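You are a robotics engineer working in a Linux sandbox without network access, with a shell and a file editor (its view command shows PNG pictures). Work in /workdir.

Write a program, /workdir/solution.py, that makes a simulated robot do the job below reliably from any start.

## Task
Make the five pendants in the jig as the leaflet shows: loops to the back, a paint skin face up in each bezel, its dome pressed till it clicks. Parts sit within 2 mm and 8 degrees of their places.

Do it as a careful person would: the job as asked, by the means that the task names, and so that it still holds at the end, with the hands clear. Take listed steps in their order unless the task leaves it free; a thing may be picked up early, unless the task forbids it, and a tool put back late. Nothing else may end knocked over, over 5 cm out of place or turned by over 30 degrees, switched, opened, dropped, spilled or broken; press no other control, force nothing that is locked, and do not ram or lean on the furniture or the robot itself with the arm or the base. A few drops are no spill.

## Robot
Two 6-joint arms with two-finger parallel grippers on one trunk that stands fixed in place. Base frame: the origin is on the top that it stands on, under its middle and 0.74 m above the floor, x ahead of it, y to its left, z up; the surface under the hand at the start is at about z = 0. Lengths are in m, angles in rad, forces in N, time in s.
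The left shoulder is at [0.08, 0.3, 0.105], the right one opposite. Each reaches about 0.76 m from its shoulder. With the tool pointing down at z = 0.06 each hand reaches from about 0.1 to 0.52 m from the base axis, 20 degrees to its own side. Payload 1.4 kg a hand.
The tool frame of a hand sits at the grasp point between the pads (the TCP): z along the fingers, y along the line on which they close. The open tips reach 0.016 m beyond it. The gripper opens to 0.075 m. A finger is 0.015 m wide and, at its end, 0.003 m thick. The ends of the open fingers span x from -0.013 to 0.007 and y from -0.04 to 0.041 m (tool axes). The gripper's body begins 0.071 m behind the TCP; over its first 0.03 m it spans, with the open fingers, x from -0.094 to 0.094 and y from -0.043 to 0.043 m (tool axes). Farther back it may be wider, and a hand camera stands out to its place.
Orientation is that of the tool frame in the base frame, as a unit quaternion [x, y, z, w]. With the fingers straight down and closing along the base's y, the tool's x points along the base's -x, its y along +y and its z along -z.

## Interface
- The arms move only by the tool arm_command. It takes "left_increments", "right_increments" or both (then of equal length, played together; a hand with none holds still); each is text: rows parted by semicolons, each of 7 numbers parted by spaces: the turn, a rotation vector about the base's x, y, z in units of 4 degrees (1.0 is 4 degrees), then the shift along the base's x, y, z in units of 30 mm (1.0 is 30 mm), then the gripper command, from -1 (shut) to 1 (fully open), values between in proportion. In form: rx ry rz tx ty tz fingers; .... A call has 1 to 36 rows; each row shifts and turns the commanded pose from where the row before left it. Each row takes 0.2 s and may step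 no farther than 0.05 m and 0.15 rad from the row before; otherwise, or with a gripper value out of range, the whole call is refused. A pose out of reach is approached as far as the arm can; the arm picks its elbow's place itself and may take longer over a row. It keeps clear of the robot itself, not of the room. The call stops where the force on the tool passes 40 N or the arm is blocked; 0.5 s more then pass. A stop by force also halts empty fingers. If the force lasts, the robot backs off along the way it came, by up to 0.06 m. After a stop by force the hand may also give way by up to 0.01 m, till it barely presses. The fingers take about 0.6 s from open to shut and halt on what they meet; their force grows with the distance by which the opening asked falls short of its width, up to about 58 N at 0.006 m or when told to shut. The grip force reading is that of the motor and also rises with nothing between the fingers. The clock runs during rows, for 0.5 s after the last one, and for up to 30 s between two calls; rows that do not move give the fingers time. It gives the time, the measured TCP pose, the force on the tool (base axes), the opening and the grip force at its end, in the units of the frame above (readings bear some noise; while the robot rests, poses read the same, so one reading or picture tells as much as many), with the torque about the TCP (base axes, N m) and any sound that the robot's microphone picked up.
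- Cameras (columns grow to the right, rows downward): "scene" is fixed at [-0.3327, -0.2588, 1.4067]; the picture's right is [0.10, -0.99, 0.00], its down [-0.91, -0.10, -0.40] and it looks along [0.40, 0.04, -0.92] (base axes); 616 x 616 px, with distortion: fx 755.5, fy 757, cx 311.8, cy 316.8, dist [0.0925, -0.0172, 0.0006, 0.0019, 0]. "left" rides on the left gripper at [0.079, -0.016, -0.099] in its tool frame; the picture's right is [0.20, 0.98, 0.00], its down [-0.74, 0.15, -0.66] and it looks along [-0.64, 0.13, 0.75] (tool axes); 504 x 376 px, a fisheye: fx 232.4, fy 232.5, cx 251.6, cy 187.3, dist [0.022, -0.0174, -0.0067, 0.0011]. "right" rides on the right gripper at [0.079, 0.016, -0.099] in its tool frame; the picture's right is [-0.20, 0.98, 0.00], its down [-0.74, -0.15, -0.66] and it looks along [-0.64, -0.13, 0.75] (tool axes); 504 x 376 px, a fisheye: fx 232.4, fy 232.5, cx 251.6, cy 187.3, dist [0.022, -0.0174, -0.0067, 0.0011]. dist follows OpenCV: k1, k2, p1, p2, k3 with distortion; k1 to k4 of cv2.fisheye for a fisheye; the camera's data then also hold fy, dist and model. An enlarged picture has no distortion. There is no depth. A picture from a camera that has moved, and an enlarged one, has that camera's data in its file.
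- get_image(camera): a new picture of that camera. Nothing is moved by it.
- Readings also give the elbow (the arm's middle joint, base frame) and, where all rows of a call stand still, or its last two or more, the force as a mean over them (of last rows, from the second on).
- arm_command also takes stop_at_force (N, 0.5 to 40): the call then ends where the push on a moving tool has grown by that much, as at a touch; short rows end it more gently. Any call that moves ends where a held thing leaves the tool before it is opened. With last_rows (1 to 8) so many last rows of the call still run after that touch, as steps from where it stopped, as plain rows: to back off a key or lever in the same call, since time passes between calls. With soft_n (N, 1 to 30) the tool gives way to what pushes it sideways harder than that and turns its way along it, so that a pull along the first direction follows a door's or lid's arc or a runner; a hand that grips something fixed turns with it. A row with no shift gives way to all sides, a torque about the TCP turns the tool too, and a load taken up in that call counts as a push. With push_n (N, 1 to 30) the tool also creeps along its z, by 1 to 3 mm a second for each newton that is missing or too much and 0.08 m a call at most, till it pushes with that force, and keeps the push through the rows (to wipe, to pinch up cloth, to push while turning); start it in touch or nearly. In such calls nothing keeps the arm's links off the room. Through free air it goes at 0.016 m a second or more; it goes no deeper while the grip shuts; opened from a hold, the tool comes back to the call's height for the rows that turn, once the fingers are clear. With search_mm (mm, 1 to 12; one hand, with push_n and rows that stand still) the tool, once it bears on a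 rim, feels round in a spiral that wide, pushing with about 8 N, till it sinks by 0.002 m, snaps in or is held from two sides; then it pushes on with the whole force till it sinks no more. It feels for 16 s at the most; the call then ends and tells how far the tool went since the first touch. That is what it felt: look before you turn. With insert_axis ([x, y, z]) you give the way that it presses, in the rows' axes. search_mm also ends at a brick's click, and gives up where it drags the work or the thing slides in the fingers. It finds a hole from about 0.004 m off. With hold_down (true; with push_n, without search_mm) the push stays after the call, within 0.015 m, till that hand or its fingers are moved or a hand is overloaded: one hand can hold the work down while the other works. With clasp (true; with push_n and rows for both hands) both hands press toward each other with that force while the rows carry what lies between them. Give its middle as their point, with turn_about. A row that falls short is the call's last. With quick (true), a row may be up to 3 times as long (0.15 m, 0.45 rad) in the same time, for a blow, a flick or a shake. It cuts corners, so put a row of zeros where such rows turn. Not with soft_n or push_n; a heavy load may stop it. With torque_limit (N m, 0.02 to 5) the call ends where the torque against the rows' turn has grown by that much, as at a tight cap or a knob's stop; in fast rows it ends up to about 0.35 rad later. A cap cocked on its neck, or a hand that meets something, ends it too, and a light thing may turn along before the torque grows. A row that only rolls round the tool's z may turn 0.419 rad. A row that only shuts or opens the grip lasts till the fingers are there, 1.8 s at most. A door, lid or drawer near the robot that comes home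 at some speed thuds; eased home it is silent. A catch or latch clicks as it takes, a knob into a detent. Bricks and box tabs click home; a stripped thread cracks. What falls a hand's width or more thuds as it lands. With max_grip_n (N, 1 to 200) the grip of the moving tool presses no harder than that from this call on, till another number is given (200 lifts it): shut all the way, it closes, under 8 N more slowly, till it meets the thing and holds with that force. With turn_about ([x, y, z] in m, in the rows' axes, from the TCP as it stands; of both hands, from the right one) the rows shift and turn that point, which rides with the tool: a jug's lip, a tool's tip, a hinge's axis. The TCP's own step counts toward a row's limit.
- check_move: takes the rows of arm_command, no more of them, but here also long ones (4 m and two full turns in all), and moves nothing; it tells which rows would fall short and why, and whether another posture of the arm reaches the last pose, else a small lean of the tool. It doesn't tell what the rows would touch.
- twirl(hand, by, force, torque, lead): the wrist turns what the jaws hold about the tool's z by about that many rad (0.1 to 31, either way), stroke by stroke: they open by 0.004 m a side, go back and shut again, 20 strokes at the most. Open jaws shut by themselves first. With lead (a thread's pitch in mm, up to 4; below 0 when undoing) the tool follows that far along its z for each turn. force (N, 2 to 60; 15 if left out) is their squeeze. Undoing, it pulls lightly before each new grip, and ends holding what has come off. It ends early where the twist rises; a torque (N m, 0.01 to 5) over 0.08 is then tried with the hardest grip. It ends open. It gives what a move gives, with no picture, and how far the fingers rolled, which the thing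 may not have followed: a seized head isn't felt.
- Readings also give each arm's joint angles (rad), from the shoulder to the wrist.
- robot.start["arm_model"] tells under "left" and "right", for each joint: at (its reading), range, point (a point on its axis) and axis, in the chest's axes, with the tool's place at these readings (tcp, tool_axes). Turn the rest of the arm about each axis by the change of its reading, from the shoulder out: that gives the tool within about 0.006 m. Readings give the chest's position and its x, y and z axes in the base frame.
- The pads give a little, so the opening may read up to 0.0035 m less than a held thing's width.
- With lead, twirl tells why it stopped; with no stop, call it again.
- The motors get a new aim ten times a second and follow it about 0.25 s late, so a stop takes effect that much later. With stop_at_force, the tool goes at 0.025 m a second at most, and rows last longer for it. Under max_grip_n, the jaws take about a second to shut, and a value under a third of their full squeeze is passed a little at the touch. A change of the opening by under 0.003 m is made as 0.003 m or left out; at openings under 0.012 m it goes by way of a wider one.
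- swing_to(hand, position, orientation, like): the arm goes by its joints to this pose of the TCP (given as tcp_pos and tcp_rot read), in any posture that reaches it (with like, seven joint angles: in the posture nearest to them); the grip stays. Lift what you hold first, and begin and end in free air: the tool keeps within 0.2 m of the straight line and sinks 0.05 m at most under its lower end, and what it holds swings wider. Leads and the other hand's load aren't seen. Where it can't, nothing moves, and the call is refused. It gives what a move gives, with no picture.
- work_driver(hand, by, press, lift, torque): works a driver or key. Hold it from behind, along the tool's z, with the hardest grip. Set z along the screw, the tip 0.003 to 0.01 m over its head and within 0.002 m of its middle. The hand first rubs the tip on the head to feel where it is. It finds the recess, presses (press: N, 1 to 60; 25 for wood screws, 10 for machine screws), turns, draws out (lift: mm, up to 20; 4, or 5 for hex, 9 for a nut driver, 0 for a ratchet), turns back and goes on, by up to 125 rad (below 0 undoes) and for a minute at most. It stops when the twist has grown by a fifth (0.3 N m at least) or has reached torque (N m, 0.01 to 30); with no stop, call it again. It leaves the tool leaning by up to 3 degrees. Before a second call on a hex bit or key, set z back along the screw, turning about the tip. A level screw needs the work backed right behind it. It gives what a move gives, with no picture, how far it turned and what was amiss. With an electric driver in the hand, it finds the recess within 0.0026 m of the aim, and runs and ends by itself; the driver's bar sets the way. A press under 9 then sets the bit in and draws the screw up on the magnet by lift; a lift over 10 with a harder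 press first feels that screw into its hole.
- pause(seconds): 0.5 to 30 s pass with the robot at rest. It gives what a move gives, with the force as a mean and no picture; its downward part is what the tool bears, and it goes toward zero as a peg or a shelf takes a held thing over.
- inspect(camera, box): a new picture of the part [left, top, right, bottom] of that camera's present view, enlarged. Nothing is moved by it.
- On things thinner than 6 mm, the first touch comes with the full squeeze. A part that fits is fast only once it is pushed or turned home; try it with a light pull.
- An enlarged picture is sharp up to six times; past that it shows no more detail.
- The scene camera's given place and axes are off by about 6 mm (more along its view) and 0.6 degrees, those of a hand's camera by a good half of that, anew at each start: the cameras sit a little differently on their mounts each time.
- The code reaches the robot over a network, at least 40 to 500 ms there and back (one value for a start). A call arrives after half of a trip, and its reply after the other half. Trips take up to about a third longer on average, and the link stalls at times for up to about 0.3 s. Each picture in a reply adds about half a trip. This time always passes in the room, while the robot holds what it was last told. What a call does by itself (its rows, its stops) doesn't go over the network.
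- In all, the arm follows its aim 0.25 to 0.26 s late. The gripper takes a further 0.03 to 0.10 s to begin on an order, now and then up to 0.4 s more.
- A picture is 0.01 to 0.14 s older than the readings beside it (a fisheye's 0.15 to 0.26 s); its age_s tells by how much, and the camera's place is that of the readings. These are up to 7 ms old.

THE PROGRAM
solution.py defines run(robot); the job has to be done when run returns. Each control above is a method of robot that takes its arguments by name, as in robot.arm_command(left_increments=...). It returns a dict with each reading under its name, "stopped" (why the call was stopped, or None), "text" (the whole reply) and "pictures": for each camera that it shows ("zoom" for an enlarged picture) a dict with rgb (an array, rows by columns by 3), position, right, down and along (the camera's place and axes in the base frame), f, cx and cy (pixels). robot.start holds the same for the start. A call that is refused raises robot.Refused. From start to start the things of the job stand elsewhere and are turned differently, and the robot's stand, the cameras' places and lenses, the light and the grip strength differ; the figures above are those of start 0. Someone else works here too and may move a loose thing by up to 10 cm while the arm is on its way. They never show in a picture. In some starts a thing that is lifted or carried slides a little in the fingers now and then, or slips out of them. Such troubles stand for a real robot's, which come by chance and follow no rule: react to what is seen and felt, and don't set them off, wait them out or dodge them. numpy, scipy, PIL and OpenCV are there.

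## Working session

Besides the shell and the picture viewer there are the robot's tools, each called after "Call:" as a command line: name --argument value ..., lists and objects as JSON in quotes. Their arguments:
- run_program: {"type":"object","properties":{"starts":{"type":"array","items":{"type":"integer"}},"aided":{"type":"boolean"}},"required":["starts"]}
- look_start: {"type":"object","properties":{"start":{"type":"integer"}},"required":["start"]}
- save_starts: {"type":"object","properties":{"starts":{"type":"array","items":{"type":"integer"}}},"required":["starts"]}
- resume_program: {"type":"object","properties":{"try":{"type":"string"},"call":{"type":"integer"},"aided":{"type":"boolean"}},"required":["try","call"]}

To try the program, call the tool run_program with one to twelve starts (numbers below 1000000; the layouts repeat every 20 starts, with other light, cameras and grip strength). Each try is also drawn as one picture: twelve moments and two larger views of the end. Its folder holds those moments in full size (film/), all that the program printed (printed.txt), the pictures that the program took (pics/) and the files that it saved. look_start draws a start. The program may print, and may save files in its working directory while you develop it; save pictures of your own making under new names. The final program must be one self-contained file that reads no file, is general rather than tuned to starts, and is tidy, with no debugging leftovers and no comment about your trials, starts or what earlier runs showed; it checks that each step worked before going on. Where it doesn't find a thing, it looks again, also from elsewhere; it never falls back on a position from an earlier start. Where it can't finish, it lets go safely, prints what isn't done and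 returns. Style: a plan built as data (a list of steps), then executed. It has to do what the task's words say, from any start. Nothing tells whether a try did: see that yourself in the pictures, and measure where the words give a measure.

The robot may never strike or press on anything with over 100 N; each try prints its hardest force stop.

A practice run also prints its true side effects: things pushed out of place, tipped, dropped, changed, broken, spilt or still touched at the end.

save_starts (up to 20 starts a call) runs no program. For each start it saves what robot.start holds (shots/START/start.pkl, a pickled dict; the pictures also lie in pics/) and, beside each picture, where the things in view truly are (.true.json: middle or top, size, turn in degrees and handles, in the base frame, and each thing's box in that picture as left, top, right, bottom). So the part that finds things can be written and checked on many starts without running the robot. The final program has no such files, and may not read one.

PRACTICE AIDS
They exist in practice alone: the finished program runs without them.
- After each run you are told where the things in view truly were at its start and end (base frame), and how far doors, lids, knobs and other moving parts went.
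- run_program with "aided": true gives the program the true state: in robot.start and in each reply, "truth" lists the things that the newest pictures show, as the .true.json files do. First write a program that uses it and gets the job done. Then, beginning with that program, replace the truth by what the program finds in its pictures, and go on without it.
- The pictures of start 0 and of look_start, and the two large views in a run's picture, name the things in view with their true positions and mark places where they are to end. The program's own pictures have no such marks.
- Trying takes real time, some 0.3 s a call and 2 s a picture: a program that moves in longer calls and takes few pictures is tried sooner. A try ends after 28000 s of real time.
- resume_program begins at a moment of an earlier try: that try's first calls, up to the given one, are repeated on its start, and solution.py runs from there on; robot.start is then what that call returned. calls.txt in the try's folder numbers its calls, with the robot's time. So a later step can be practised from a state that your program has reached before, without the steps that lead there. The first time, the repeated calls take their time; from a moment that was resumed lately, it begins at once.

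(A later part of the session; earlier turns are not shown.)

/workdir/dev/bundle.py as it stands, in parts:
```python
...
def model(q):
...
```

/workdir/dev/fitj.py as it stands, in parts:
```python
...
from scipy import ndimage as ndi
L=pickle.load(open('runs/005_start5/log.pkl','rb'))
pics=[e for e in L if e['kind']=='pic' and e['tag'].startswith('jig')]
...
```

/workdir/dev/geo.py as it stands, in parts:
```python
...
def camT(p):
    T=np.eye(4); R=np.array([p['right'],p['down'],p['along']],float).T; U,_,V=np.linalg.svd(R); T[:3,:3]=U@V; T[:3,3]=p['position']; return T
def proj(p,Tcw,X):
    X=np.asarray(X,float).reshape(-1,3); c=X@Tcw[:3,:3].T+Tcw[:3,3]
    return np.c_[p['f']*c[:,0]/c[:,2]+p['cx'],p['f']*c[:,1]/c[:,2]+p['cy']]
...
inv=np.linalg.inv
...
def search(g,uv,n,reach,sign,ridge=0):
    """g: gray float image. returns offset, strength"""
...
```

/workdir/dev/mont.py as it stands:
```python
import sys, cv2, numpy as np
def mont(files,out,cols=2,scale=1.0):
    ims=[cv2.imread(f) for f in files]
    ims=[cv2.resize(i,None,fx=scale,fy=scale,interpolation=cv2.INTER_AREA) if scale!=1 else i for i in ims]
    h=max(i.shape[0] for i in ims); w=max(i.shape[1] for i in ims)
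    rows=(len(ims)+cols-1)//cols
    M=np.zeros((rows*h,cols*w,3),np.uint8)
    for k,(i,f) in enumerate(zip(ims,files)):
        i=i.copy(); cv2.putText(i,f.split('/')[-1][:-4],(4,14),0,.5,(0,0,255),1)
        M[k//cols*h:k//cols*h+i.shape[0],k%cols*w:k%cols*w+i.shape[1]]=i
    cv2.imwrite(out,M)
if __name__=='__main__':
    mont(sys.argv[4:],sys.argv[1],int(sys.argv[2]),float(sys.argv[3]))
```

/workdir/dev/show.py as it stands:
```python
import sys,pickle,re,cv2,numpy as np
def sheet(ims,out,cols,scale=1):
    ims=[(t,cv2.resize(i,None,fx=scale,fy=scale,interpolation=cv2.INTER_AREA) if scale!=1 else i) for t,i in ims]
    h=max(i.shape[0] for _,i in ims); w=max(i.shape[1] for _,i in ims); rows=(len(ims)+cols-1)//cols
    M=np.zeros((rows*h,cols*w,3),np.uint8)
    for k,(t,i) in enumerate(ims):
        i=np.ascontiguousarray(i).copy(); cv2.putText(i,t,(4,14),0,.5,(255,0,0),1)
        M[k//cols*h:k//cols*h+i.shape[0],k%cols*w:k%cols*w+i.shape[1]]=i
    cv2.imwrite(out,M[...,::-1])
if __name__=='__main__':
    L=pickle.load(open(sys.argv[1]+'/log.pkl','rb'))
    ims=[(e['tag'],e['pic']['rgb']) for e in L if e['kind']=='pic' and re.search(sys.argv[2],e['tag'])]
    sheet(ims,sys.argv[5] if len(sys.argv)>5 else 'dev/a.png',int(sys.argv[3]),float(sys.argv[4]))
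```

View /workdir/dev/a.png

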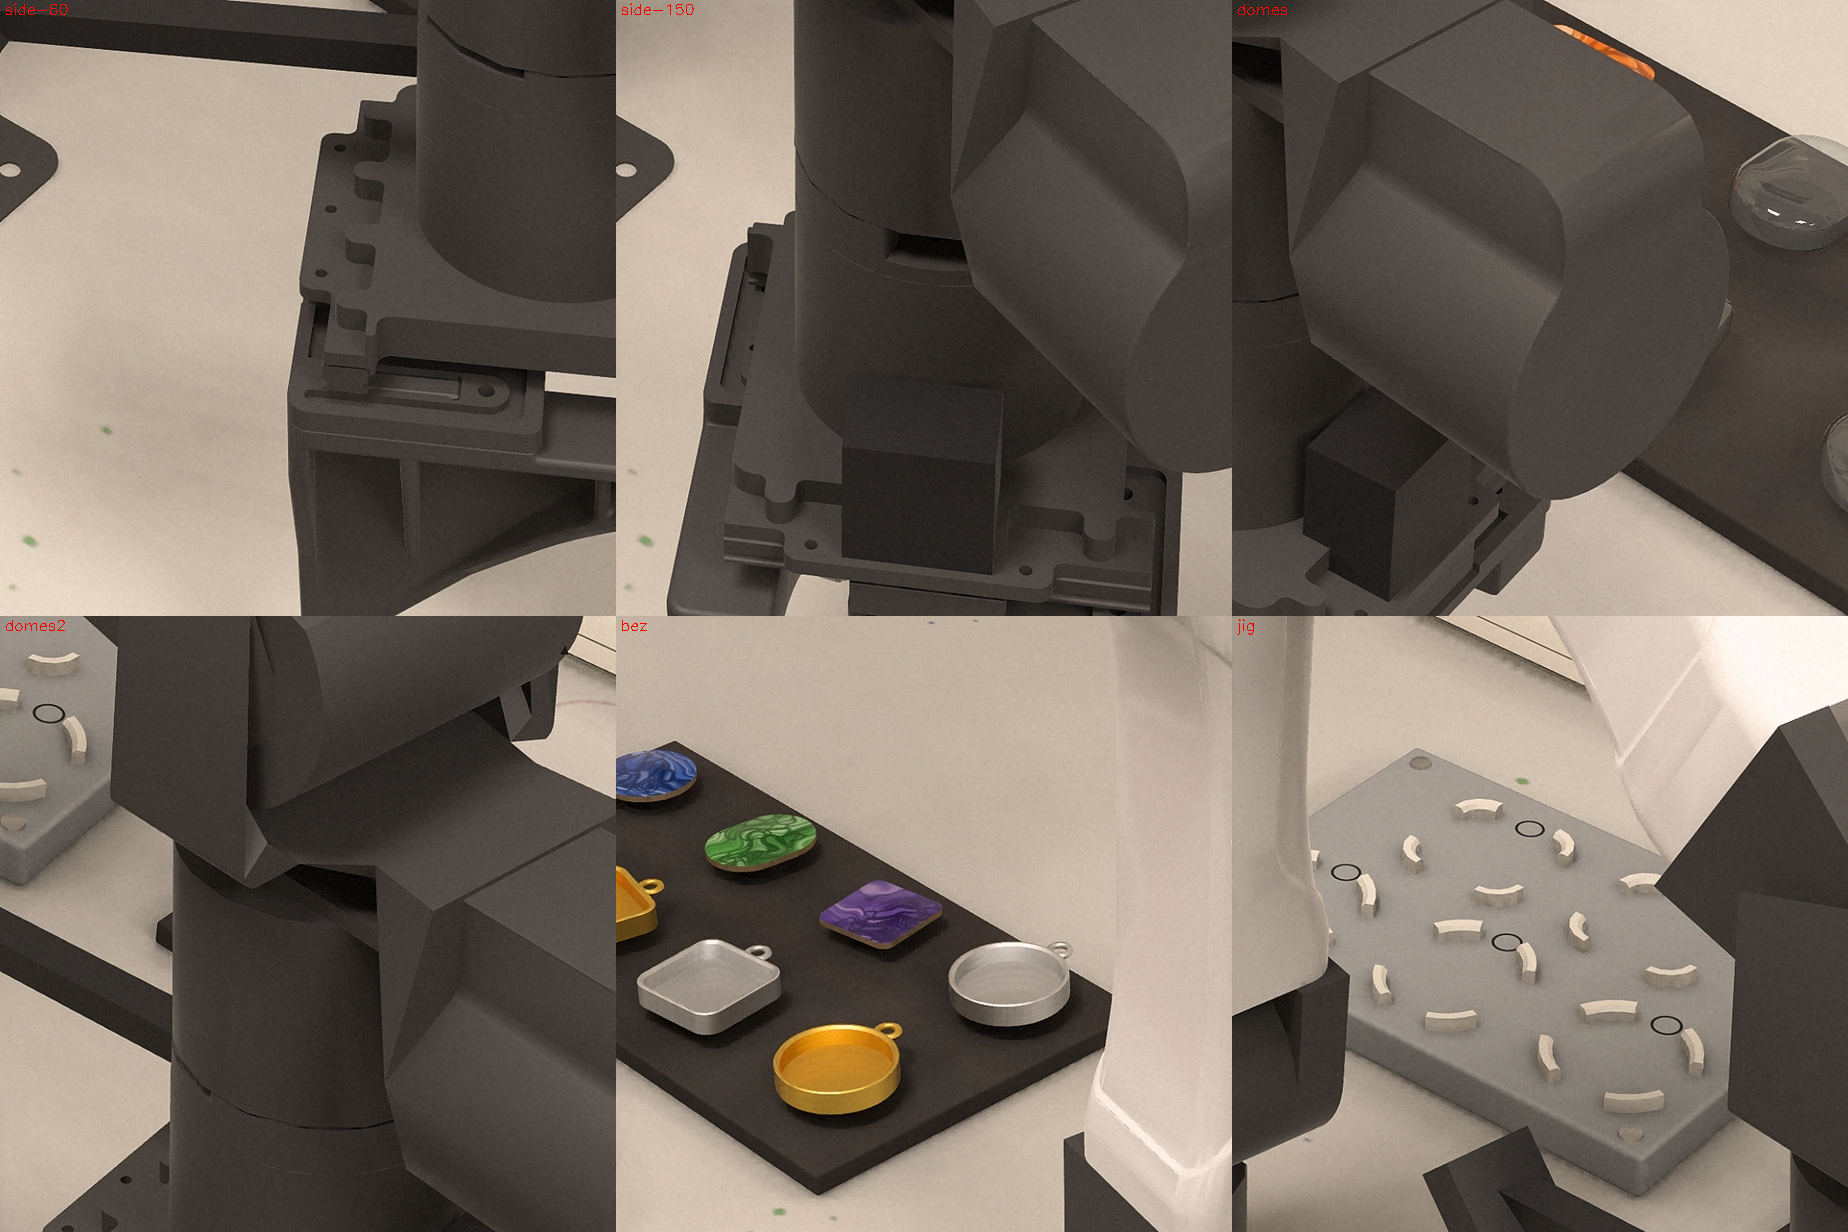

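```bash
cd /workdir; python3 - <<'E'
import pickle
L=pickle.load(open('runs/007_start14/log.pkl','rb'))
for e in L[1:10]:
    if e['kind']=='move': print(e['cmd'][:3,3],e['r']['right_tcp_pos'],e['r']['right_tcp_rot'],e['r']['right_joint angles'],e['r']['stopped'],[l for l in e['r']['text'].split('\n') if not l.startswith(('left','right_','chest','time'))])
E
python3 dev/mont.py dev/a.png 2 1 $(ls runs/007_start14/film/* | sed -n '3p;5p')
```

```text
[ 0.3  -0.3   0.11] [0.3018, -0.2995, 0.1092] [0.003, 1.0, 0.004, -0.005] [-0.003, 0.065, 0.0, 1.824, 1.264, 1.564, 0.002] None ["right joints allow a turn about the tool's z of: [2.094, -2.094]"]
[ 0.02 -0.52  0.08] [0.0194, -0.5159, 0.0802] [0.498, 0.867, 0.003, -0.004] [-1.641, -0.04, 0.0, 2.047, 1.145, 1.576, -0.599] None ["right joints allow a turn about the tool's z of: [2.793, -1.396]"]
[ 0.02 -0.52  0.06] [0.0191, -0.5212, 0.0643] [0.498, 0.867, -0.003, -0.001] [-1.641, -0.021, 0.0, 2.089, 1.068, 1.574, -0.6] None ["right joints allow a turn about the tool's z of: [2.793, -1.396]"]
[ 0.02 -0.52  0.06] [0.0217, -0.5205, 0.0589] [0.964, 0.266, 0.001, -0.003] [-1.873, -0.023, 0.0, 2.115, 1.058, 1.573, 0.73] None ["right joints allow a turn about the tool's z of: [1.222, -2.967]"]
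[ 0.02 -0.52  0.06] [0.0198, -0.5192, 0.0595] [0.71, 0.704, 0.001, -0.002] [-1.723, 0.016, 0.0, 2.073, 1.054, 1.574, -0.143] None ["right joints allow a turn about the tool's z of: [2.269, -1.92]"]
```

View /workdir/dev/a.png

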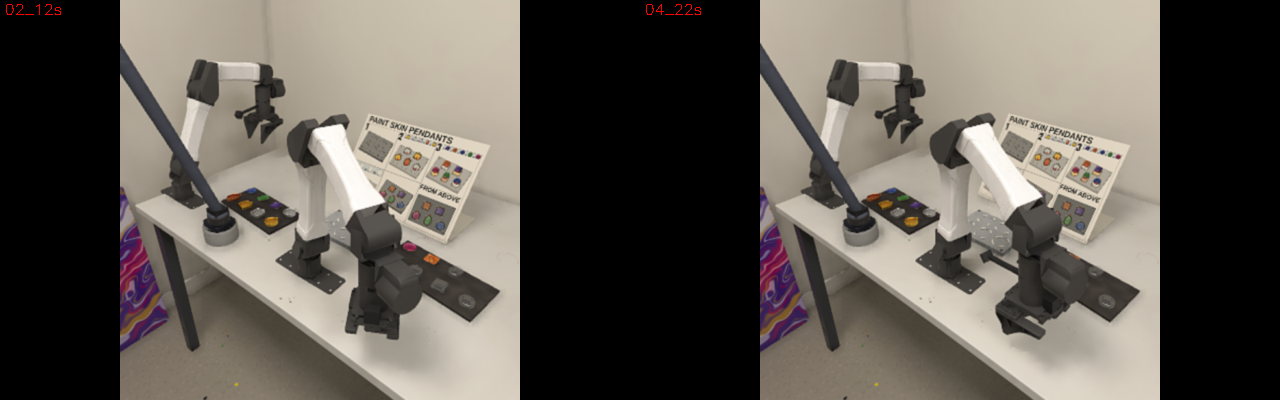

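```bash
cd /workdir; cat > dev/fing.py <<'E'
import sys; sys.path.insert(0,'dev')
from geo import *
from base import pose_of
from show import sheet
def nominal(h):
    s=1 if h=='left' else -1
    return camT(dict(position=[.079,-.0165*s,-.099],right=[.2033*s,.9791,0],down=[-.7387,.153*s,-.6565],along=[-.6426,.134*s,.7544]))
sets=[]
for run,h in (('006_start5','left'),('007_start14','left'),('007_start14','right')):
    L=pickle.load(open(f'runs/{run}/log.pkl','rb'))
    sets.append((h,[(e['pic'],e['r'][h+'_width']) for e in L if e['kind']=='pic' and e['tag'].startswith(h+'fing') and e['r'][h+'_width']>.015]))
# silhouette: segments between vertices (x, y outward from the pad face, z)
V0=np.array([[3,0,15.5],[-7,0,15.5],[-14,0,-10],[3.3,1.0,16],[3.5,2.0,16],[3.5,3.0,15],[7,8,-4]],float)
SEG=[(0,1),(1,2),(3,4),(4,5),(5,6)]
def pts(V,w,side):
    X=[];D=[]
    for a,b in SEG:
        n=2 if a in(3,4) else 10
        for f in (np.arange(n)+.7)/(n+.4): X.append(V[a]*(1-f)+V[b]*f); D.append((V[b]-V[a])*(1 if a<2 else -1))
    X=np.array(X)/1000;D=np.array(D); X[:,1]=(X[:,1]+w/2)*side; D[:,1]*=side
    return X,D/np.linalg.norm(D,axis=1)[:,None],side
if __name__=='__main__':
  # corner based start
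  h,P=sets[0]; C=nominal(h); pk={round(w,3):p for p,w in P if p['f']<700}; pz=[p for p,w in P if p['f']>700][0]
  obsA=[(pk[.075],.0749,-1,(85/1.5,173/1.5)),(pk[.075],.0749,1,(637/1.5,268/1.5)),(pk[.06],.06,-1,(144/1.5,183/1.5)),(pk[.06],.06,1,(586/1.5,259/1.5)),(pk[.023],.0232,-1,(285/1.5,207/1.5)),(pk[.023],.0232,1,(456/1.5,237/1.5)),(pz,.041,-1,(124/1.5,61/1.5+100)),(pz,.041,1,(688/1.5,158/1.5+100))]
  obsB=[(pk[.075],.0749,1,(609/1.5,325/1.5)),(pk[.06],.06,1,(559/1.5,318/1.5)),(pk[.023],.0232,1,(435/1.5,300/1.5)),(pz,.041,1,(645/1.5,270/1.5+100))]
  def res(v):
    r=[proj(p,inv(C),[v[0],v[1]+s*(w/2+v[3]),v[2]])[0]-u for p,w,s,u in obsA]+[proj(p,inv(C),[v[4],v[1]+s*(w/2+v[3]),v[5]])[0]-u for p,w,s,u in obsB]
    return np.ravel(r)
  r=least_squares(res,[0,0,.016,0,-.01,.016]); print(r.x*1000,r.fun.round(1))
  sheet([('%s %.3f'%(h,w),p['rgb']) for h,P in sets[1:] for p,w in P[:3]],'dev/a.png',3,.7)
E
python3 dev/fing.py
```

```text
[ 6.81380861  0.02257761 14.82070311  0.02770013 -3.8989372  15.16859667] [ 0.1 -0.7 -0.1  0.6 -0.2 -0.5 -0.3  0.6 -0.1 -0.  -0.1  0.   0.3 -0.7
 -0.   0.7 -0.4  1.   0.3  0.2  0.4 -1.6 -0.1  0.2]
```

View /workdir/dev/a.png

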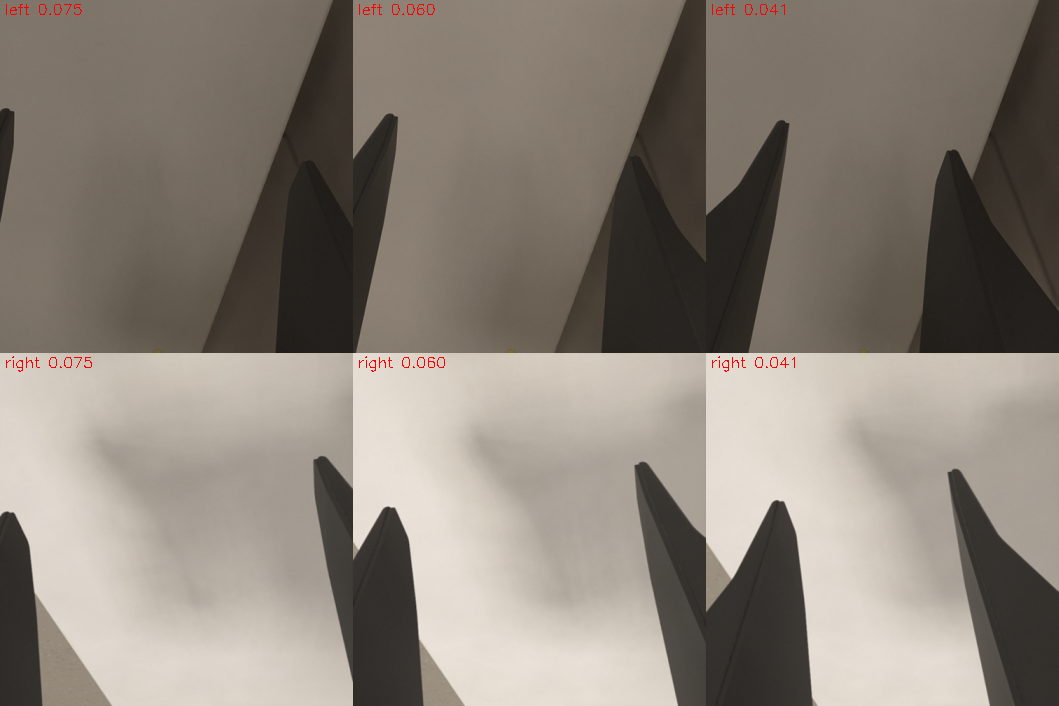

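```bash
mkdir -p /workdir/src; cd /workdir
cat > src/a_head.py <<'E'
"""Makes five paint skin pendants in the jig: bezels first, then skins, then domes.

The scene camera finds the jig, the boards and the parts.  Everything finer is
measured by fitting the kit's outlines to enlarged pictures of the hand's camera.
Lengths are in metres and angles in radians; poses are 4 x 4 matrices.
"""
import re
from collections import namedtuple
from dataclasses import dataclass

import cv2
import numpy as np
from scipy.ndimage import gaussian_filter1d
from scipy.spatial.transform import Rotation

MM = 0.001
DEG = np.pi / 180
inv = np.linalg.inv


# ------------------------------------------------------------------ poses

def pose(x=0.0, y=0.0, z=0.0, yaw=0.0):
    """A level pose."""
    return twist([0, 0, yaw, x, y, z])


def twist(six):
    """The pose given by a rotation vector and a shift."""
    result = np.eye(4)
    result[:3, :3] = cv2.Rodrigues(np.array(six[:3], float))[0]
    result[:3, 3] = six[3:]
    return result


def untwist(matrix):
    return np.r_[Rotation.from_matrix(matrix[:3, :3]).as_rotvec(), matrix[:3, 3]]


def frame(axes, origin):
    """The pose with these (nearly square) x, y and z axes."""
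    result = np.eye(4)
    left, _, right = np.linalg.svd(np.array(axes, float).T)
    result[:3, :3] = left @ right
    result[:3, 3] = origin
    return result


def apply(matrix, points):
    return np.asarray(points, float) @ matrix[:3, :3].T + matrix[:3, 3]


def yaw_of(matrix):
    return np.arctan2(matrix[1, 0] - matrix[0, 1], matrix[0, 0] + matrix[1, 1])


def tilt_of(matrix):
    return np.arccos(np.clip(matrix[2, 2], -1, 1))


def levelled(matrix, z=None):
    return pose(*matrix[:2, 3], matrix[2, 3] if z is None else z, yaw_of(matrix))


def raised(matrix, height):
    return pose(z=height) @ matrix


def apart(one, other):
    """The level distance between two poses."""
    return np.linalg.norm(one[:2, 3] - other[:2, 3])


def wrap(angle, period=2 * np.pi):
    return (angle + period / 2) % period - period / 2


def unit(vectors):
    return vectors / (np.linalg.norm(vectors, axis=-1, keepdims=True) + 1e-12)


def spread(tilt=0.0, yaw=0.0, xy=0.0, z=0.0):
    """How far a pose may be off, in its own axes (degrees and millimetres)."""
    return np.array([tilt * DEG, tilt * DEG, yaw * DEG, xy * MM, xy * MM, z * MM]) + 1e-6


E
cat > src/c_vision.py <<'E'
# ------------------------------------------------------------------ vision

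Fit = namedtuple("Fit", "pose support count")


class Picture:
    """An enlarged (distortion-free) picture, and the camera's pose when it was taken."""

    def __init__(self, data):
        self.rgb = np.ascontiguousarray(data["rgb"], np.float32)
        self.tone = 16 * np.sqrt(self.rgb)
        self.f = float(data["f"])
        self.centre = np.array([data["cx"], data["cy"]], float)
        self.camera = frame([data["right"], data["down"], data["along"]], data["position"])
        self.hidden = np.zeros(self.rgb.shape[:2], np.uint8)

    def project(self, points):
        seen = apply(inv(self.camera), points)
        return self.f * seen[..., :2] / np.maximum(seen[..., 2:], 0.01) + self.centre

    def onto_level(self, pixels, z):
        """Where the rays through these pixels meet the level z."""
        rays = np.c_[(pixels - self.centre) / self.f, np.ones(len(pixels))] @ self.camera[:3, :3].T
        eye = self.camera[:3, 3]
        return eye + rays * ((z - eye[2]) / np.minimum(rays[:, 2:], -0.05))

    def pixel_size(self, point):
        return max(apply(inv(self.camera), point)[2], 0.02) / self.f

    def hide(self, points, margin=3):
        """Leaves what lies behind this convex solid out of later fits."""
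        pixels = np.clip(self.project(points), -4000, 4000)
        hull = cv2.convexHull(pixels.round().astype(np.int32))
        cv2.fillConvexPoly(self.hidden, hull, 1)
        cv2.polylines(self.hidden, [hull], True, 1, 2 * margin)

    def shows(self, pixels, border=4):
        height, width = self.hidden.shape
        inside = ((pixels >= border) & (pixels < [width - border, height - border])).all(-1)
        at = np.where(inside[..., None], pixels, 0).astype(int)
        return inside & (self.hidden[at[..., 1], at[..., 0]] == 0)

    def sample(self, image, pixels):
        pixels = pixels.astype(np.float32)
        return cv2.remap(image, pixels[..., 0], pixels[..., 1], cv2.INTER_LINEAR,
                         borderMode=cv2.BORDER_REPLICATE)

    def colour(self, points):
        """The median colour at these points, relative to the picture's light neutral tones."""
        pixels = self.project(points)
        pixels = pixels[self.shows(pixels)]
        if len(pixels) < 5:
            return None
        flat = self.rgb[::4, ::4].reshape(-1, 3)
        neutral = flat[np.ptp(flat, axis=1) < 0.3 * flat.max(1) + 2]
        grey = neutral.mean(1)
        white = np.median(neutral[grey >= np.percentile(grey, 80)], axis=0)
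        return np.median(self.sample(self.rgb, pixels[None])[0], axis=0) / white


def edge_steps(picture, pixels, normals, signs, reach, keep=4):
    """The strongest steps of colour across each expected edge: their offsets and strengths."""
    offsets = np.arange(-np.ceil(reach) - 3, np.ceil(reach) + 3.01, 0.5)
    along = np.c_[-normals[:, 1], normals[:, 0]]
    line = pixels[:, None] + offsets[None, :, None] * normals[:, None]
    profile = np.mean([picture.sample(picture.tone, line + k * along[:, None])
                       for k in (-2, -1, 0, 1, 2)], axis=0)
    slope = 2 * gaussian_filter1d(profile, 1.4, axis=1, order=1)
    strength = np.where(signs[:, None] == 0, np.sqrt((slope ** 2).mean(2)),
                        signs[:, None] * slope.mean(2))
    before, middle, after = strength[:, 4:-6], strength[:, 5:-5], strength[:, 6:-4]
    peaks = np.where((middle >= before) & (middle > after) & (middle > 0), middle, 0)
    shift = 0.25 * (before - after) / np.minimum(before - 2 * middle + after, -1e-6)
    best = np.argsort(-peaks, axis=1)[:, :keep]
    places = offsets[5:-5] + np.clip(shift, -0.25, 0.25)
    return np.take_along_axis(places, best, 1), np.take_along_axis(peaks, best, 1)


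def seen_edges(picture, model, place):
    """The model's edge points that the picture can show: points, pixels, normals and signs."""
    points, along, outward, signs = model.edges(apply(inv(place), picture.camera[:3, 3]))
    pixels = picture.project(apply(place, points))
    tangents = unit(picture.project(apply(place, points + 1e-4 * along)) - pixels)
    normals = np.c_[-tangents[:, 1], tangents[:, 0]]
    outside = picture.project(apply(place, points + 1e-4 * outward)) - pixels
    normals *= np.where((outside * normals).sum(1) < 0, -1, 1)[:, None]
    shown = picture.shows(pixels)
    return points[shown], pixels[shown], normals[shown], signs[shown]


def fit(picture, model, guess, sigma, reach, start=None, faint=2.0):
    """Moves a model from its guessed pose till its edges lie on those of the picture.

    sigma holds the pose near the guess, reach bounds the search across an edge and
    faint is the strength at which an edge counts half.
    """
    place = guess if start is None else start
    size = picture.pixel_size(place[:3, 3])
    finest = max(0.5, 0.08 * MM / size)
    width = max(reach / size / 2, finest)
    widths = list(np.geomspace(width, finest, 2 + int(2 * np.log(width / finest)))) + [finest]
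    for width in widths:
        points, pixels, normals, signs = seen_edges(picture, model, place)
        if len(points) < 8:
            return Fit(place, 0.0, 0)
        offsets, strengths = edge_steps(picture, pixels, normals, signs, 2.5 * width + 2)
        merit = strengths ** 2 / (strengths ** 2 + faint ** 2)
        merit *= strengths / (strengths[:, :1] + 1e-6)
        noise = width * np.sqrt(max(len(points), 30) / 30)
        for _ in range(4):
            to_camera = inv(picture.camera) @ place
            seen = apply(to_camera, points)
            now = picture.f * seen[:, :2] / seen[:, 2:] + picture.centre
            misses = offsets + ((pixels - now) * normals).sum(1)[:, None]
            weights = merit * np.exp(-0.5 * (misses / width) ** 2)
            weights /= weights.sum(1, keepdims=True) + 0.15
            pull = np.c_[normals, -(normals * seen[:, :2]).sum(1) / seen[:, 2]]
            pull = (picture.f * pull / seen[:, 2:]) @ to_camera[:3, :3]
            slopes = np.c_[np.cross(points, pull), pull] / noise
            normal = slopes.T @ (slopes * weights.sum(1)[:, None]) + np.diag(sigma ** -2)
            wanted = slopes.T @ (weights * misses).sum(1) / noise
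            wanted -= untwist(inv(guess) @ place) / sigma ** 2
            place = place @ twist(np.linalg.solve(normal, wanted))
    agree = (np.abs(misses) < 2.5 * finest) & (strengths > np.maximum(0.4 * strengths[:, :1], faint / 2))
    return Fit(place, float(agree.any(1).mean()), len(points))


def match(picture, model, guess, radius, turns, cell, count=1, faint=2.0):
    """The level poses near a guess at which the model's edges agree best with the picture's.

    The picture is flattened onto the model's level, and the directions of its edges
    are correlated with the model's.  Gives (score, pose) pairs, the best first.
    """
    z = guess[2, 3] + model.level
    half = int(np.ceil((model.radius + 0.012) / cell))
    span = half + int(np.ceil(radius / cell))
    fine = int(np.clip(round(cell / picture.pixel_size(guess[:3, 3])), 1, 3))
    steps = (np.arange((2 * span + 1) * fine) - (fine - 1) / 2) / fine - span
    xs, ys = np.meshgrid(guess[0, 3] + cell * steps, guess[1, 3] + cell * steps)
    pixels = picture.project(np.dstack([xs, ys, np.full_like(xs, z)]))
    size = (2 * span + 1,) * 2
    flat = cv2.resize(picture.sample(picture.tone, pixels), size, interpolation=cv2.INTER_AREA)
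    shown = cv2.resize(picture.shows(pixels).astype(np.float32), size, interpolation=cv2.INTER_AREA)
    dx, dy = (cv2.Sobel(flat, cv2.CV_32F, *order, scale=1 / 8) for order in ((1, 0), (0, 1)))
    xx, yy, xy = (dx * dx).mean(2), (dy * dy).mean(2), (dx * dy).mean(2)
    gain = shown / (xx + yy + faint ** 2)
    fields = [cv2.GaussianBlur(part * gain, (0, 0), 0.8) for part in (xx - yy, 2 * xy)]
    best = np.full((2 * (span - half) + 1,) * 2, -1.0, np.float32)
    best_turn = np.zeros_like(best)
    for turn in turns:
        place = guess @ pose(yaw=turn)
        points, along = model.edges(apply(inv(place), picture.camera[:3, 3]))[:2]
        first, second = (picture.onto_level(picture.project(apply(place, p)), z)[:, :2]
                         for p in (points, points + 1e-4 * along))
        angles = 2 * np.arctan2(*(second - first).T[::-1]) + np.pi
        at = np.clip(((first - guess[:2, 3]) / cell).round().astype(int) + half, 0, 2 * half)
        score = 0
        for field, values in zip(fields, (np.cos(angles), np.sin(angles))):
            kernel = np.zeros((2 * half + 1,) * 2, np.float32)
            np.add.at(kernel, (at[:, 1], at[:, 0]), values / len(values))
            score = score + cv2.matchTemplate(field, kernel, cv2.TM_CCORR)
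        best_turn[score > best] = turn
        best = np.maximum(best, score)
    found = []
    for _ in range(count):
        _, score, _, (column, row) = cv2.minMaxLoc(best)
        shift = cell * (np.array([column, row]) - (span - half))
        found.append((score, pose(*shift) @ guess @ pose(yaw=best_turn[row, column])))
        cv2.circle(best, (column, row), int(0.008 / cell) + 1, -1.0, -1)
    return found


E
cat > dev/cal1.py <<'E'
import sys; sys.path.insert(0,'dev')
exec(open('src/a_head.py').read()); exec(open('src/c_vision.py').read())
import pickle
from scipy.optimize import least_squares
from show import sheet
def outline(a,b,r,step=1.2*MM):
    n=max(4,int(np.pi/2*r/step)); P=[];N=[]
    for k,(sx,sy) in enumerate(((1,1),(-1,1),(-1,-1),(1,-1))):
        t=(k+(np.arange(n)+.5)/n)*np.pi/2; u=np.c_[np.cos(t),np.sin(t)]; P+=list([sx*a,sy*b]+r*u); N+=list(u)
        e=np.array([np.cos((k+1)*np.pi/2),np.sin((k+1)*np.pi/2)]); l=a if k%2==0 else b; m=int(2*l/step); d=np.array([-e[1],e[0]])
        for f in (np.arange(m)+.5)/m*2-1: P.append(e*((b if k%2==0 else a)+r)+d*l*f); N.append(e)
    return np.array(P),np.array(N)
class Ring:
    def __init__(s,a,b,r,z,sign=0,step=1.2*MM):
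        P,N=outline(a,b,r,step); s.P=np.c_[P,np.full(len(P),z)]; s.N=np.c_[N,np.zeros(len(P))]; s.sign=sign; s.level=z; s.radius=np.hypot(a,b)+r
    def edges(s,eye): return s.P,np.cross([0,0,1],s.N),s.N,np.full(len(s.P),s.sign)
class Board:
    level=.006; radius=.155
    def __init__(s,h=.006): s.h=h; s.r=Ring(.134,.069,.001,0,1,4*MM)
    def edges(s,eye):
        P=s.r.P.copy(); P[:,2]=np.where(((eye-P)*s.r.N).sum(1)>0,0,s.h); return P,np.cross([0,0,1],s.r.N),s.r.N,np.ones(len(P))
def draw(p,items,k=1):
    im=cv2.resize(p.rgb.astype(np.uint8),None,fx=k,fy=k,interpolation=cv2.INTER_CUBIC)
    for m,T in items:
        for u in seen_edges(p,m,T)[1]: cv2.circle(im,tuple(((u+.5)*k).astype(int).tolist()),0 if k==1 else 1,(0,255,255),-1)
    return im
if __name__=='__main__':
  L=[e for e in pickle.load(open('runs/005_start5/log.pkl','rb')) if e['kind']=='pic' and ('bezel' in e['tag'] or 'skin' in e['tag'] or 'dome' in e['tag'])]
  B={'b':pose(.222,.097,0,-65*DEG),'d':pose(.258,-.461,0,-112*DEG)}
  truth=eval(open('runs/003_start5/printed.txt').readline()); ims=[]; out=[]
  for a,z in zip(L[::2],L[1::2]):
    t=truth[int(re.search(r'\d+',a['tag'])[0])]; b=B['b' if t['centre'][1]>-.2 else 'd']
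    p=Picture(a['pic']); (sc,T),=match(p,Board(),b,.03,np.arange(-8,8.1,2)*DEG,.003)
    f=fit(p,Board(),b,spread(4,4,20,10),.012,T); d=untwist(inv(b)@f.pose)
    print(a['tag'],a['hand'],'%.2f %.2f'%(sc,f.support),(d[:3]/DEG).round(1),(d[3:]/MM).round(1))
    ims.append((a['tag'],draw(p,[(Board(),f.pose)])))
    pz=Picture(z['pic']); pz.camera=b@inv(f.pose)@pz.camera; out.append((t,pz))
  pickle.dump([(t,p.__dict__) for t,p in out],open('dev/partviews.pkl','wb'))
  sheet(ims[:8],'dev/a.png',4,.7)
E
python3 dev/cal1.py
```

```text
round bezel0 right 0.46 0.86 [-1.2 -0.8  0.1] [ 5.4  2.  -0.7]
round paint skin1 right 0.54 0.96 [-2.3 -1.  -0.2] [-1.2  0.7  3.4]
oval bezel2 left 0.46 0.88 [ 1.4  0.2 -0.8] [ 4.2 -0.8  3. ]
oval paint skin3 left 0.56 0.93 [ 1.4  0.4 -0.6] [ 2.   1.2 -0. ]
round bezel4 right 0.40 0.97 [-1.4 -0.7  0. ] [4.3 1.4 1.9]
round paint skin5 left 0.46 0.99 [ 1.3  1.1 -0.9] [-0.5 -0.8 -2.2]
square bezel6 left 0.49 0.81 [ 1.7 -0.6 -0.8] [ 7.3 -0.8  3.4]
square paint skin7 right 0.56 0.99 [-2.5 -0.8  0. ] [-4.1  0.8  3. ]
square bezel8 left 0.45 0.75 [ 1.6 -0.4 -0.6] [ 5.8 -0.1  3.6]
square paint skin9 left 0.52 0.93 [ 1.6 -0.  -0.5] [3.8 1.2 0.5]
round glass dome10 right 0.64 0.87 [-2.3 -0.7 -0.3] [-2.7  0.2 -0.4]
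oval glass dome11 right 0.49 0.98 [-2.2 -0.3 -0.3] [-4.6  1.   2.4]
round glass dome12 right 0.46 0.90 [-1.9  0.1 -0.2] [-6.6  2.1  0.3]
square glass dome13 right 0.58 0.91 [-2.2 -1.1 -0.1] [-1.6  0.3  1.1]
square glass dome14 right 0.54 0.85 [-2.2 -0.2 -0.1] [-5.4  0.5 -0.2]
```

View /workdir/dev/a.png

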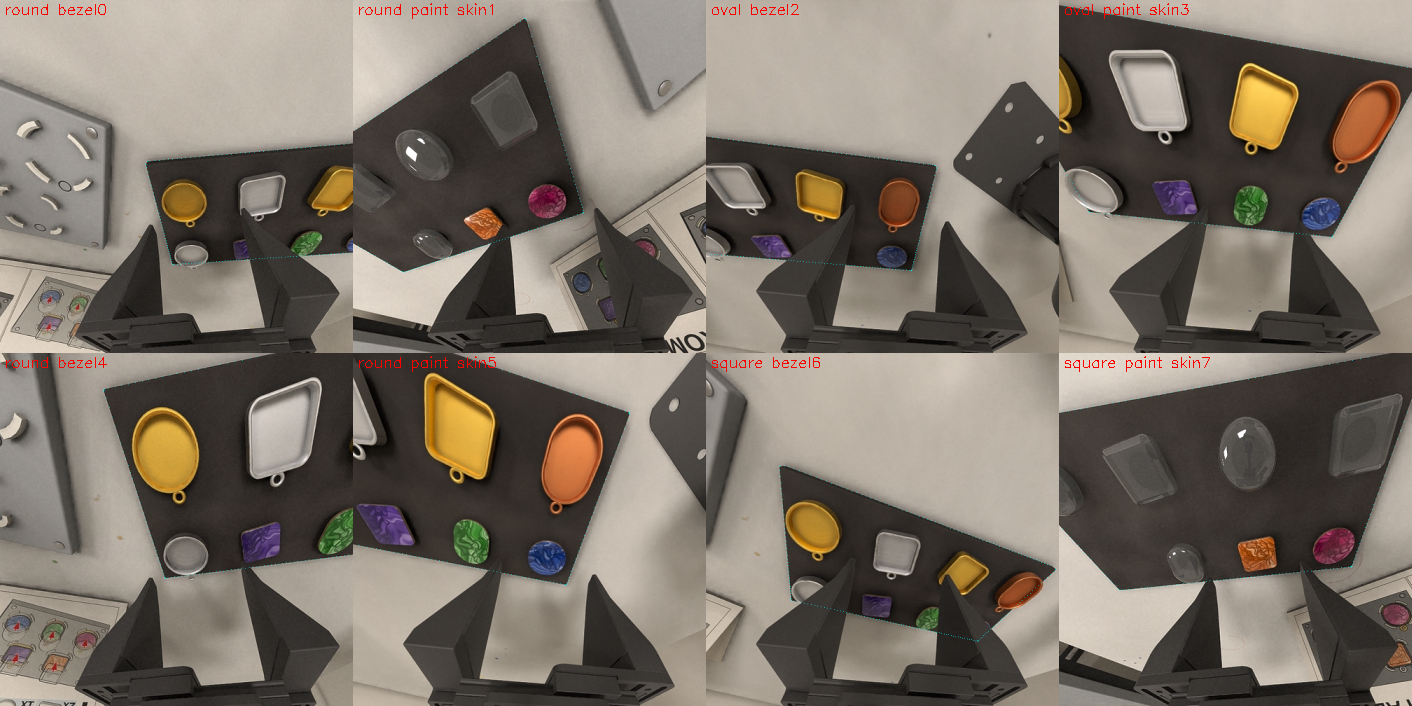

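```bash
cd /workdir; cat > dev/cal2.py <<'E'
from cal1 import *
V=[]
for t,d in pickle.load(open('dev/partviews.pkl','rb')):
    p=Picture.__new__(Picture); p.__dict__=d; V.append((t,p))
def core(n,c=12.2): return {'round':(0,0),'oval':(0,6*MM),'square':(c*MM,c*MM)}[n.split()[0]]
def lsq(p,make,T,x0,free,reaches=(8,4,2)):
    x=np.r_[0,0,0,x0].astype(float)
    for reach in reaches:
        P=T@pose(x[0]*MM,x[1]*MM,0,x[2]*DEG); m=make(x[3:]); eye=apply(inv(P),p.camera[:3,3])
        pts,al,ou,sg=m.edges(eye); uv=p.project(apply(P,pts)); tg=unit(p.project(apply(P,pts+1e-4*al))-uv); n=np.c_[-tg[:,1],tg[:,0]]
        n*=np.sign(((p.project(apply(P,pts+1e-4*ou))-uv)*n).sum(1))[:,None]
        o,s=edge_steps(p,uv,n,sg,reach); u=uv+o[:,:1]*n; ok=(s[:,0]>1)&p.shows(uv)
        def res(x): return np.r_[((p.project(apply(T@pose(x[0]*MM,x[1]*MM,0,x[2]*DEG),make(x[3:]).edges(eye)[0]))-u)*n).sum(1)[ok],(x[3:]-x0)/np.array(free),x[2]*.01]
        r=least_squares(res,x,loss='cauchy',f_scale=.5); x=r.x
    return x,np.median(np.abs(r.fun)),T@pose(x[0]*MM,x[1]*MM,0,x[2]*DEG)
def outl(a,b,r,n=10,m=8):
    P=[];N=[]
    for k,(sx,sy) in enumerate(((1,1),(-1,1),(-1,-1),(1,-1))):
        t=(k+(np.arange(n)+.5)/n)*np.pi/2; u=np.c_[np.cos(t),np.sin(t)]; P+=list([sx*a,sy*b]+r*u); N+=list(u)
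        e=np.array([np.cos((k+1)*np.pi/2),np.sin((k+1)*np.pi/2)]); l=a if k%2==0 else b; d=np.array([-e[1],e[0]])
        if l>1e-3:
          for f in (np.arange(m)+.5)/m*2-1: P.append(e*((b if k%2==0 else a)+r)+d*l*f); N.append(e)
    return np.array(P),np.array(N)
class Stack:
    level=.005; radius=.03
    def __init__(s,a,b,rings,sign=0):
        s.C,N=outl(a,b,0,16); s.N=np.c_[N,0*N[:,0]]; s.sign=sign
        s.P=np.array([np.c_[s.C+r*N,np.full(len(N),z)] for r,z in rings])
    def edges(s,eye):
        d=s.P-eye; k=np.argmax((d*s.N).sum(2)/-d[...,2],0); return s.P[k,np.arange(len(k))],np.cross([0,0,1],s.N),s.N,np.full(len(k),s.sign)
if __name__=='__main__':
  ims=[]
  for t,p in V:
    n=t['name']; a,b=core(n); T=pose(*t['centre'][:2],.015,(t['yaw']+0)*DEG); hw=t['size'][0]/2
    if 'bezel' in n: T=T@pose(y=-.004)
    sq='square' in n; ov='oval' in n
    if 'dome' in n:
        if sq: make=lambda x:Stack(x[1]*MM,x[1]*MM,[((x[0]-x[1])*MM,0),((x[0]-x[1])*MM,x[2]*MM),((x[0]-x[1]-x[3])*MM,12*MM)],-1); x0=[16.5,12.2,8,3]; free=[1,1,2,2]
        else: make=lambda x:Stack(0,x[1]*MM*ov,[(x[0]*MM,0)]+[(x[0]*MM*np.cos(u),(x[2]+(12-x[2])*np.sin(u))*MM) for u in np.linspace(0,1.2,12)],-1); x0=[hw/MM,6,6]; free=[1,1,3]
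    else:
        z=.009 if 'bezel' in n else .003
        make=lambda x:Stack(x[1]*MM*sq,x[1]*MM*(sq or ov),[((x[0]-x[1]*sq)*MM,z)],-1 if 'bezel' in n else 0); x0=[hw/MM,12.2 if sq else 6]; free=[1,1]
    (sc,T),=match(p,make(x0),T,.006,np.arange(-4,4.1,2)*DEG,.0005)
    x,e,T=lsq(p,make,T,np.array(x0,float),free); print(n,'%.2f'%sc,x[3:].round(2),'%.2f'%e,(T[:2,3]/MM-np.array(t['centre'][:2])/MM).round(1),round(yaw_of(T)/DEG-t['yaw'],1))
    if 'bezel' in n:
        for z in (7,7.5,8):
          class Loop(Ring): pass
          mk=lambda x:Stack(0,0,[(x[0]*MM,z*MM)],-1); (sc,T2),=match(p,mk([4.3]),T@pose(y=t['size'][1]/2+0.0005),.003,[0],.0003)
          x,e,T2=lsq(p,mk,T2,np.array([4.3]),[1],(4,2)); print('    loop',z,x[3:].round(2),((inv(T)@T2)[:2,3]/MM-[0,t['size'][1]/2/MM-4]).round(2))
    if 'dome' in n: ims.append((n,draw(p,[(make(x[3:]),T)])))
  sheet(ims[:3]+ims[3:4],'dev/a.png',2)
E
cd /workdir; PYTHONPATH=dev python3 dev/cal2.py
```

```text
Traceback (most recent call last):
  File "/workdir/dev/cal2.py", line 1, in <module>
    from cal1 import *
  File "/workdir/dev/cal1.py", line 2, in <module>
    exec(open('src/a_head.py').read()); exec(open('src/c_vision.py').read())
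    ~~~~^^^^^^^^^^^^^^^^^^^^^^^^^^^^^^
  File "<string>", line 11, in <module>
ModuleNotFoundError: No module named 'cv2'
```

View /workdir/dev/a.png

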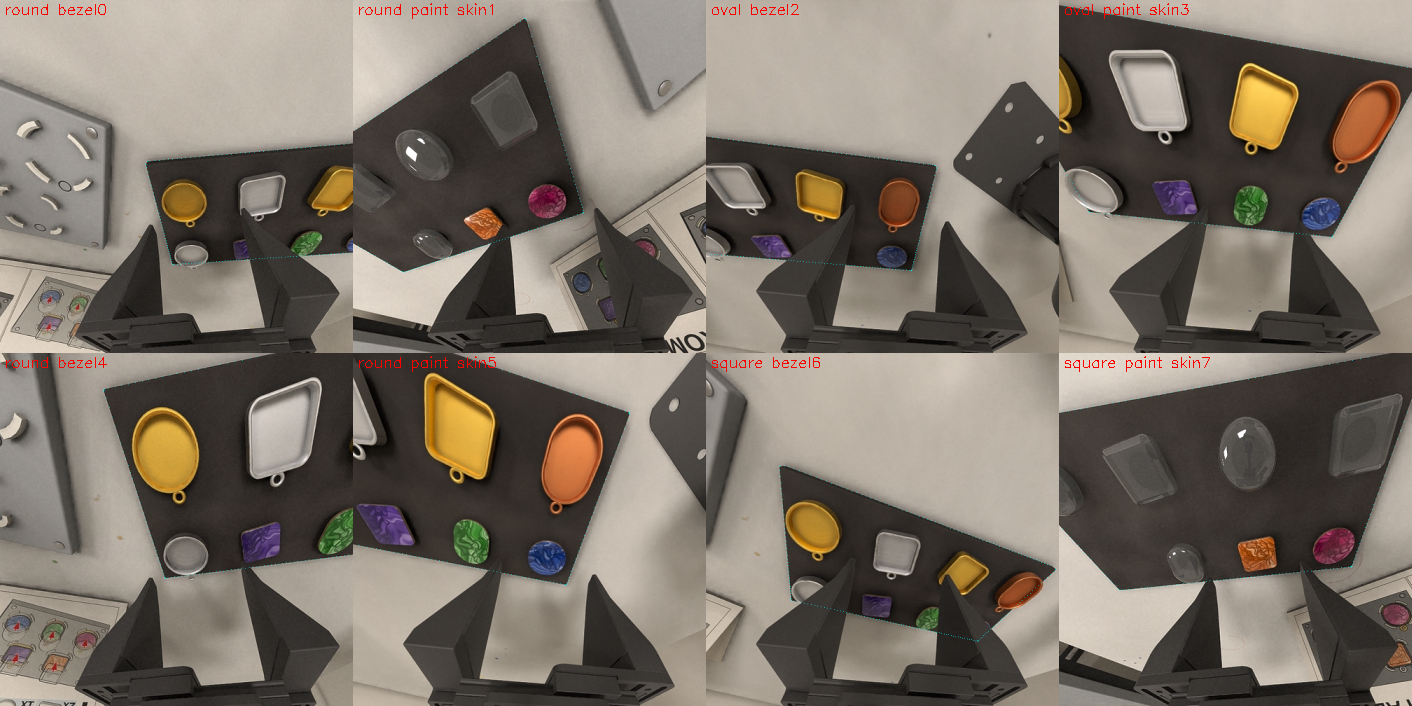

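```bash
cd /workdir; python3 dev/cal2.py
```

```text
round bezel 0.89 [20.49  6.  ] 0.22 [-3.7 -2.7] -7.6
    loop 7 [4.42] [-3.13  4.06]
    loop 7.5 [4.4] [-3.17  3.68]
    loop 8 [4.38] [-3.21  3.29]
round paint skin 0.86 [17.98  6.  ] 0.06 [-0.8  1. ] 6.8
oval bezel 0.82 [17.27  5.9 ] 0.09 [-4.  -1.6] 0.2
    loop 7 [4.76] [0.06 3.55]
    loop 7.5 [4.71] [0.1 3.3]
    loop 8 [4.72] [0.16 2.81]
oval paint skin 0.83 [14.91  5.96] 0.08 [-0.1 -0.9] 0.0
round bezel 0.81 [20.49  6.  ] 0.07 [-3.8 -2.6] -11.1
    loop 7 [4.28] [-4.08  2.71]
    loop 7.5 [4.25] [-4.14  2.28]
    loop 8 [4.28] [-4.06  1.96]
round paint skin 0.87 [17.98  6.  ] 0.12 [ 0.4 -0.4] 4.6
square bezel 0.83 [18.83 11.82] 0.16 [-3.4 -2.5] -0.0
    loop 7 [4.77] [-0.02  3.77]
    loop 7.5 [4.75] [0.02 3.43]
    loop 8 [4.74] [0.07 3.08]
square paint skin 0.89 [16.42 11.89] 0.08 [-1.3  1. ] -0.0Traceback (most recent call last):
  File "/workdir/dev/cal2.py", line 44, in <module>
    x,e,T=lsq(p,make,T,np.array(x0,float),free); print(n,'%.2f'%sc,x[3:].round(2),'%.2f'%e,(T[:2,3]/MM-np.array(t['centre'][:2])/MM).round(1),round(yaw_of(T)/DEG-t['yaw'],1))
          ~~~^^^^^^^^^^^^^^^^^^^^^^^^^^^^^^^^^^
  File "/workdir/dev/cal2.py", line 14, in lsq
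    r=least_squares(res,x,loss='cauchy',f_scale=.5); x=r.x
    return func(*args, **kwargs)
    result = trf(vector_fun.fun, vector_fun.jac, x0, f0, J0, lb, ub, ftol, xtol,
                 gtol, max_nfev, x_scale, loss_function, tr_solver,
                 tr_options.copy(), verbose, callback=callback_wrapped)
    return trf_no_bounds(
        fun, jac, x0, f0, J0, ftol, xtol, gtol, max_nfev, x_scale,
        loss_function, tr_solver, tr_options, verbose, callback=callback)
    f_new = fun(x_new)
    self._update_fun()
    ~~~~~~~~~~~~~~~~^^
    self.f = self.fun_wrapped(xp_copy(self.x))
             ~~~~~~~~~~~~~~~~^^^^^^^^^^^^^^^^^
    return np.atleast_1d(self.fun(x))
                         ~~~~~~~~^^^
    return self.f(x, *self.args, **self.kwargs)
           ~~~~~~^^^^^^^^^^^^^^^^^^^^^^^^^^^^^^
  File "/workdir/dev/cal2.py", line 13, in res
    def res(x): return np.r_[((p.project(apply(T@pose(x[0]*MM,x[1]*MM,0,x[2]*DEG),make(x[3:]).edges(eye)[0]))-u)*n).sum(1)[ok],(x[3:]-x0)/np.array(free),x[2]*.01]
                               ~~~~~~~~~~~~~~~~~~~~~~~~~~~~~~~~~~~~~~~~~~~~~~~~~~~~~~~~~~~~~~~~~~~~~~~~~~~~~~^~
ValueError: operands could not be broadcast together with shapes (64,2) (96,2) 
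```

```bash
cd /workdir; sed -i 's/if l>1e-3:/if l!=0:/' dev/cal2.py; python3 dev/cal2.py 2>&1 | tail -12
```

```text
    loop 8 [4.74] [0.07 3.08]
square paint skin 0.89 [16.42 11.89] 0.08 [-1.3  1. ] -0.0
square bezel 0.83 [18.81 11.78] 0.12 [-4.1 -1.1] -0.0
    loop 7 [4.46] [-0.06  4.19]
    loop 7.5 [4.5] [-0.06  3.75]
    loop 8 [4.74] [0.06 3.03]
square paint skin 0.84 [16.41 11.9 ] 0.06 [-0.2 -0.4] 0.1
round glass dome 0.78 [18.01  6.    6.82] 0.37 [-0.2  1. ] 11.2
oval glass dome 0.80 [14.3   5.87  9.08] 0.36 [-1.4  1.6] -0.3
round glass dome 0.78 [17.98  6.    7.05] 0.35 [-0.9  0.6] -4.4
square glass dome 0.63 [16.1  11.73  7.85  2.84] 0.15 [-0.4  1. ] 0.2
square glass dome 0.48 [16.64 11.67  7.04  3.99] 0.17 [-0.4  0.7] 0.2
```

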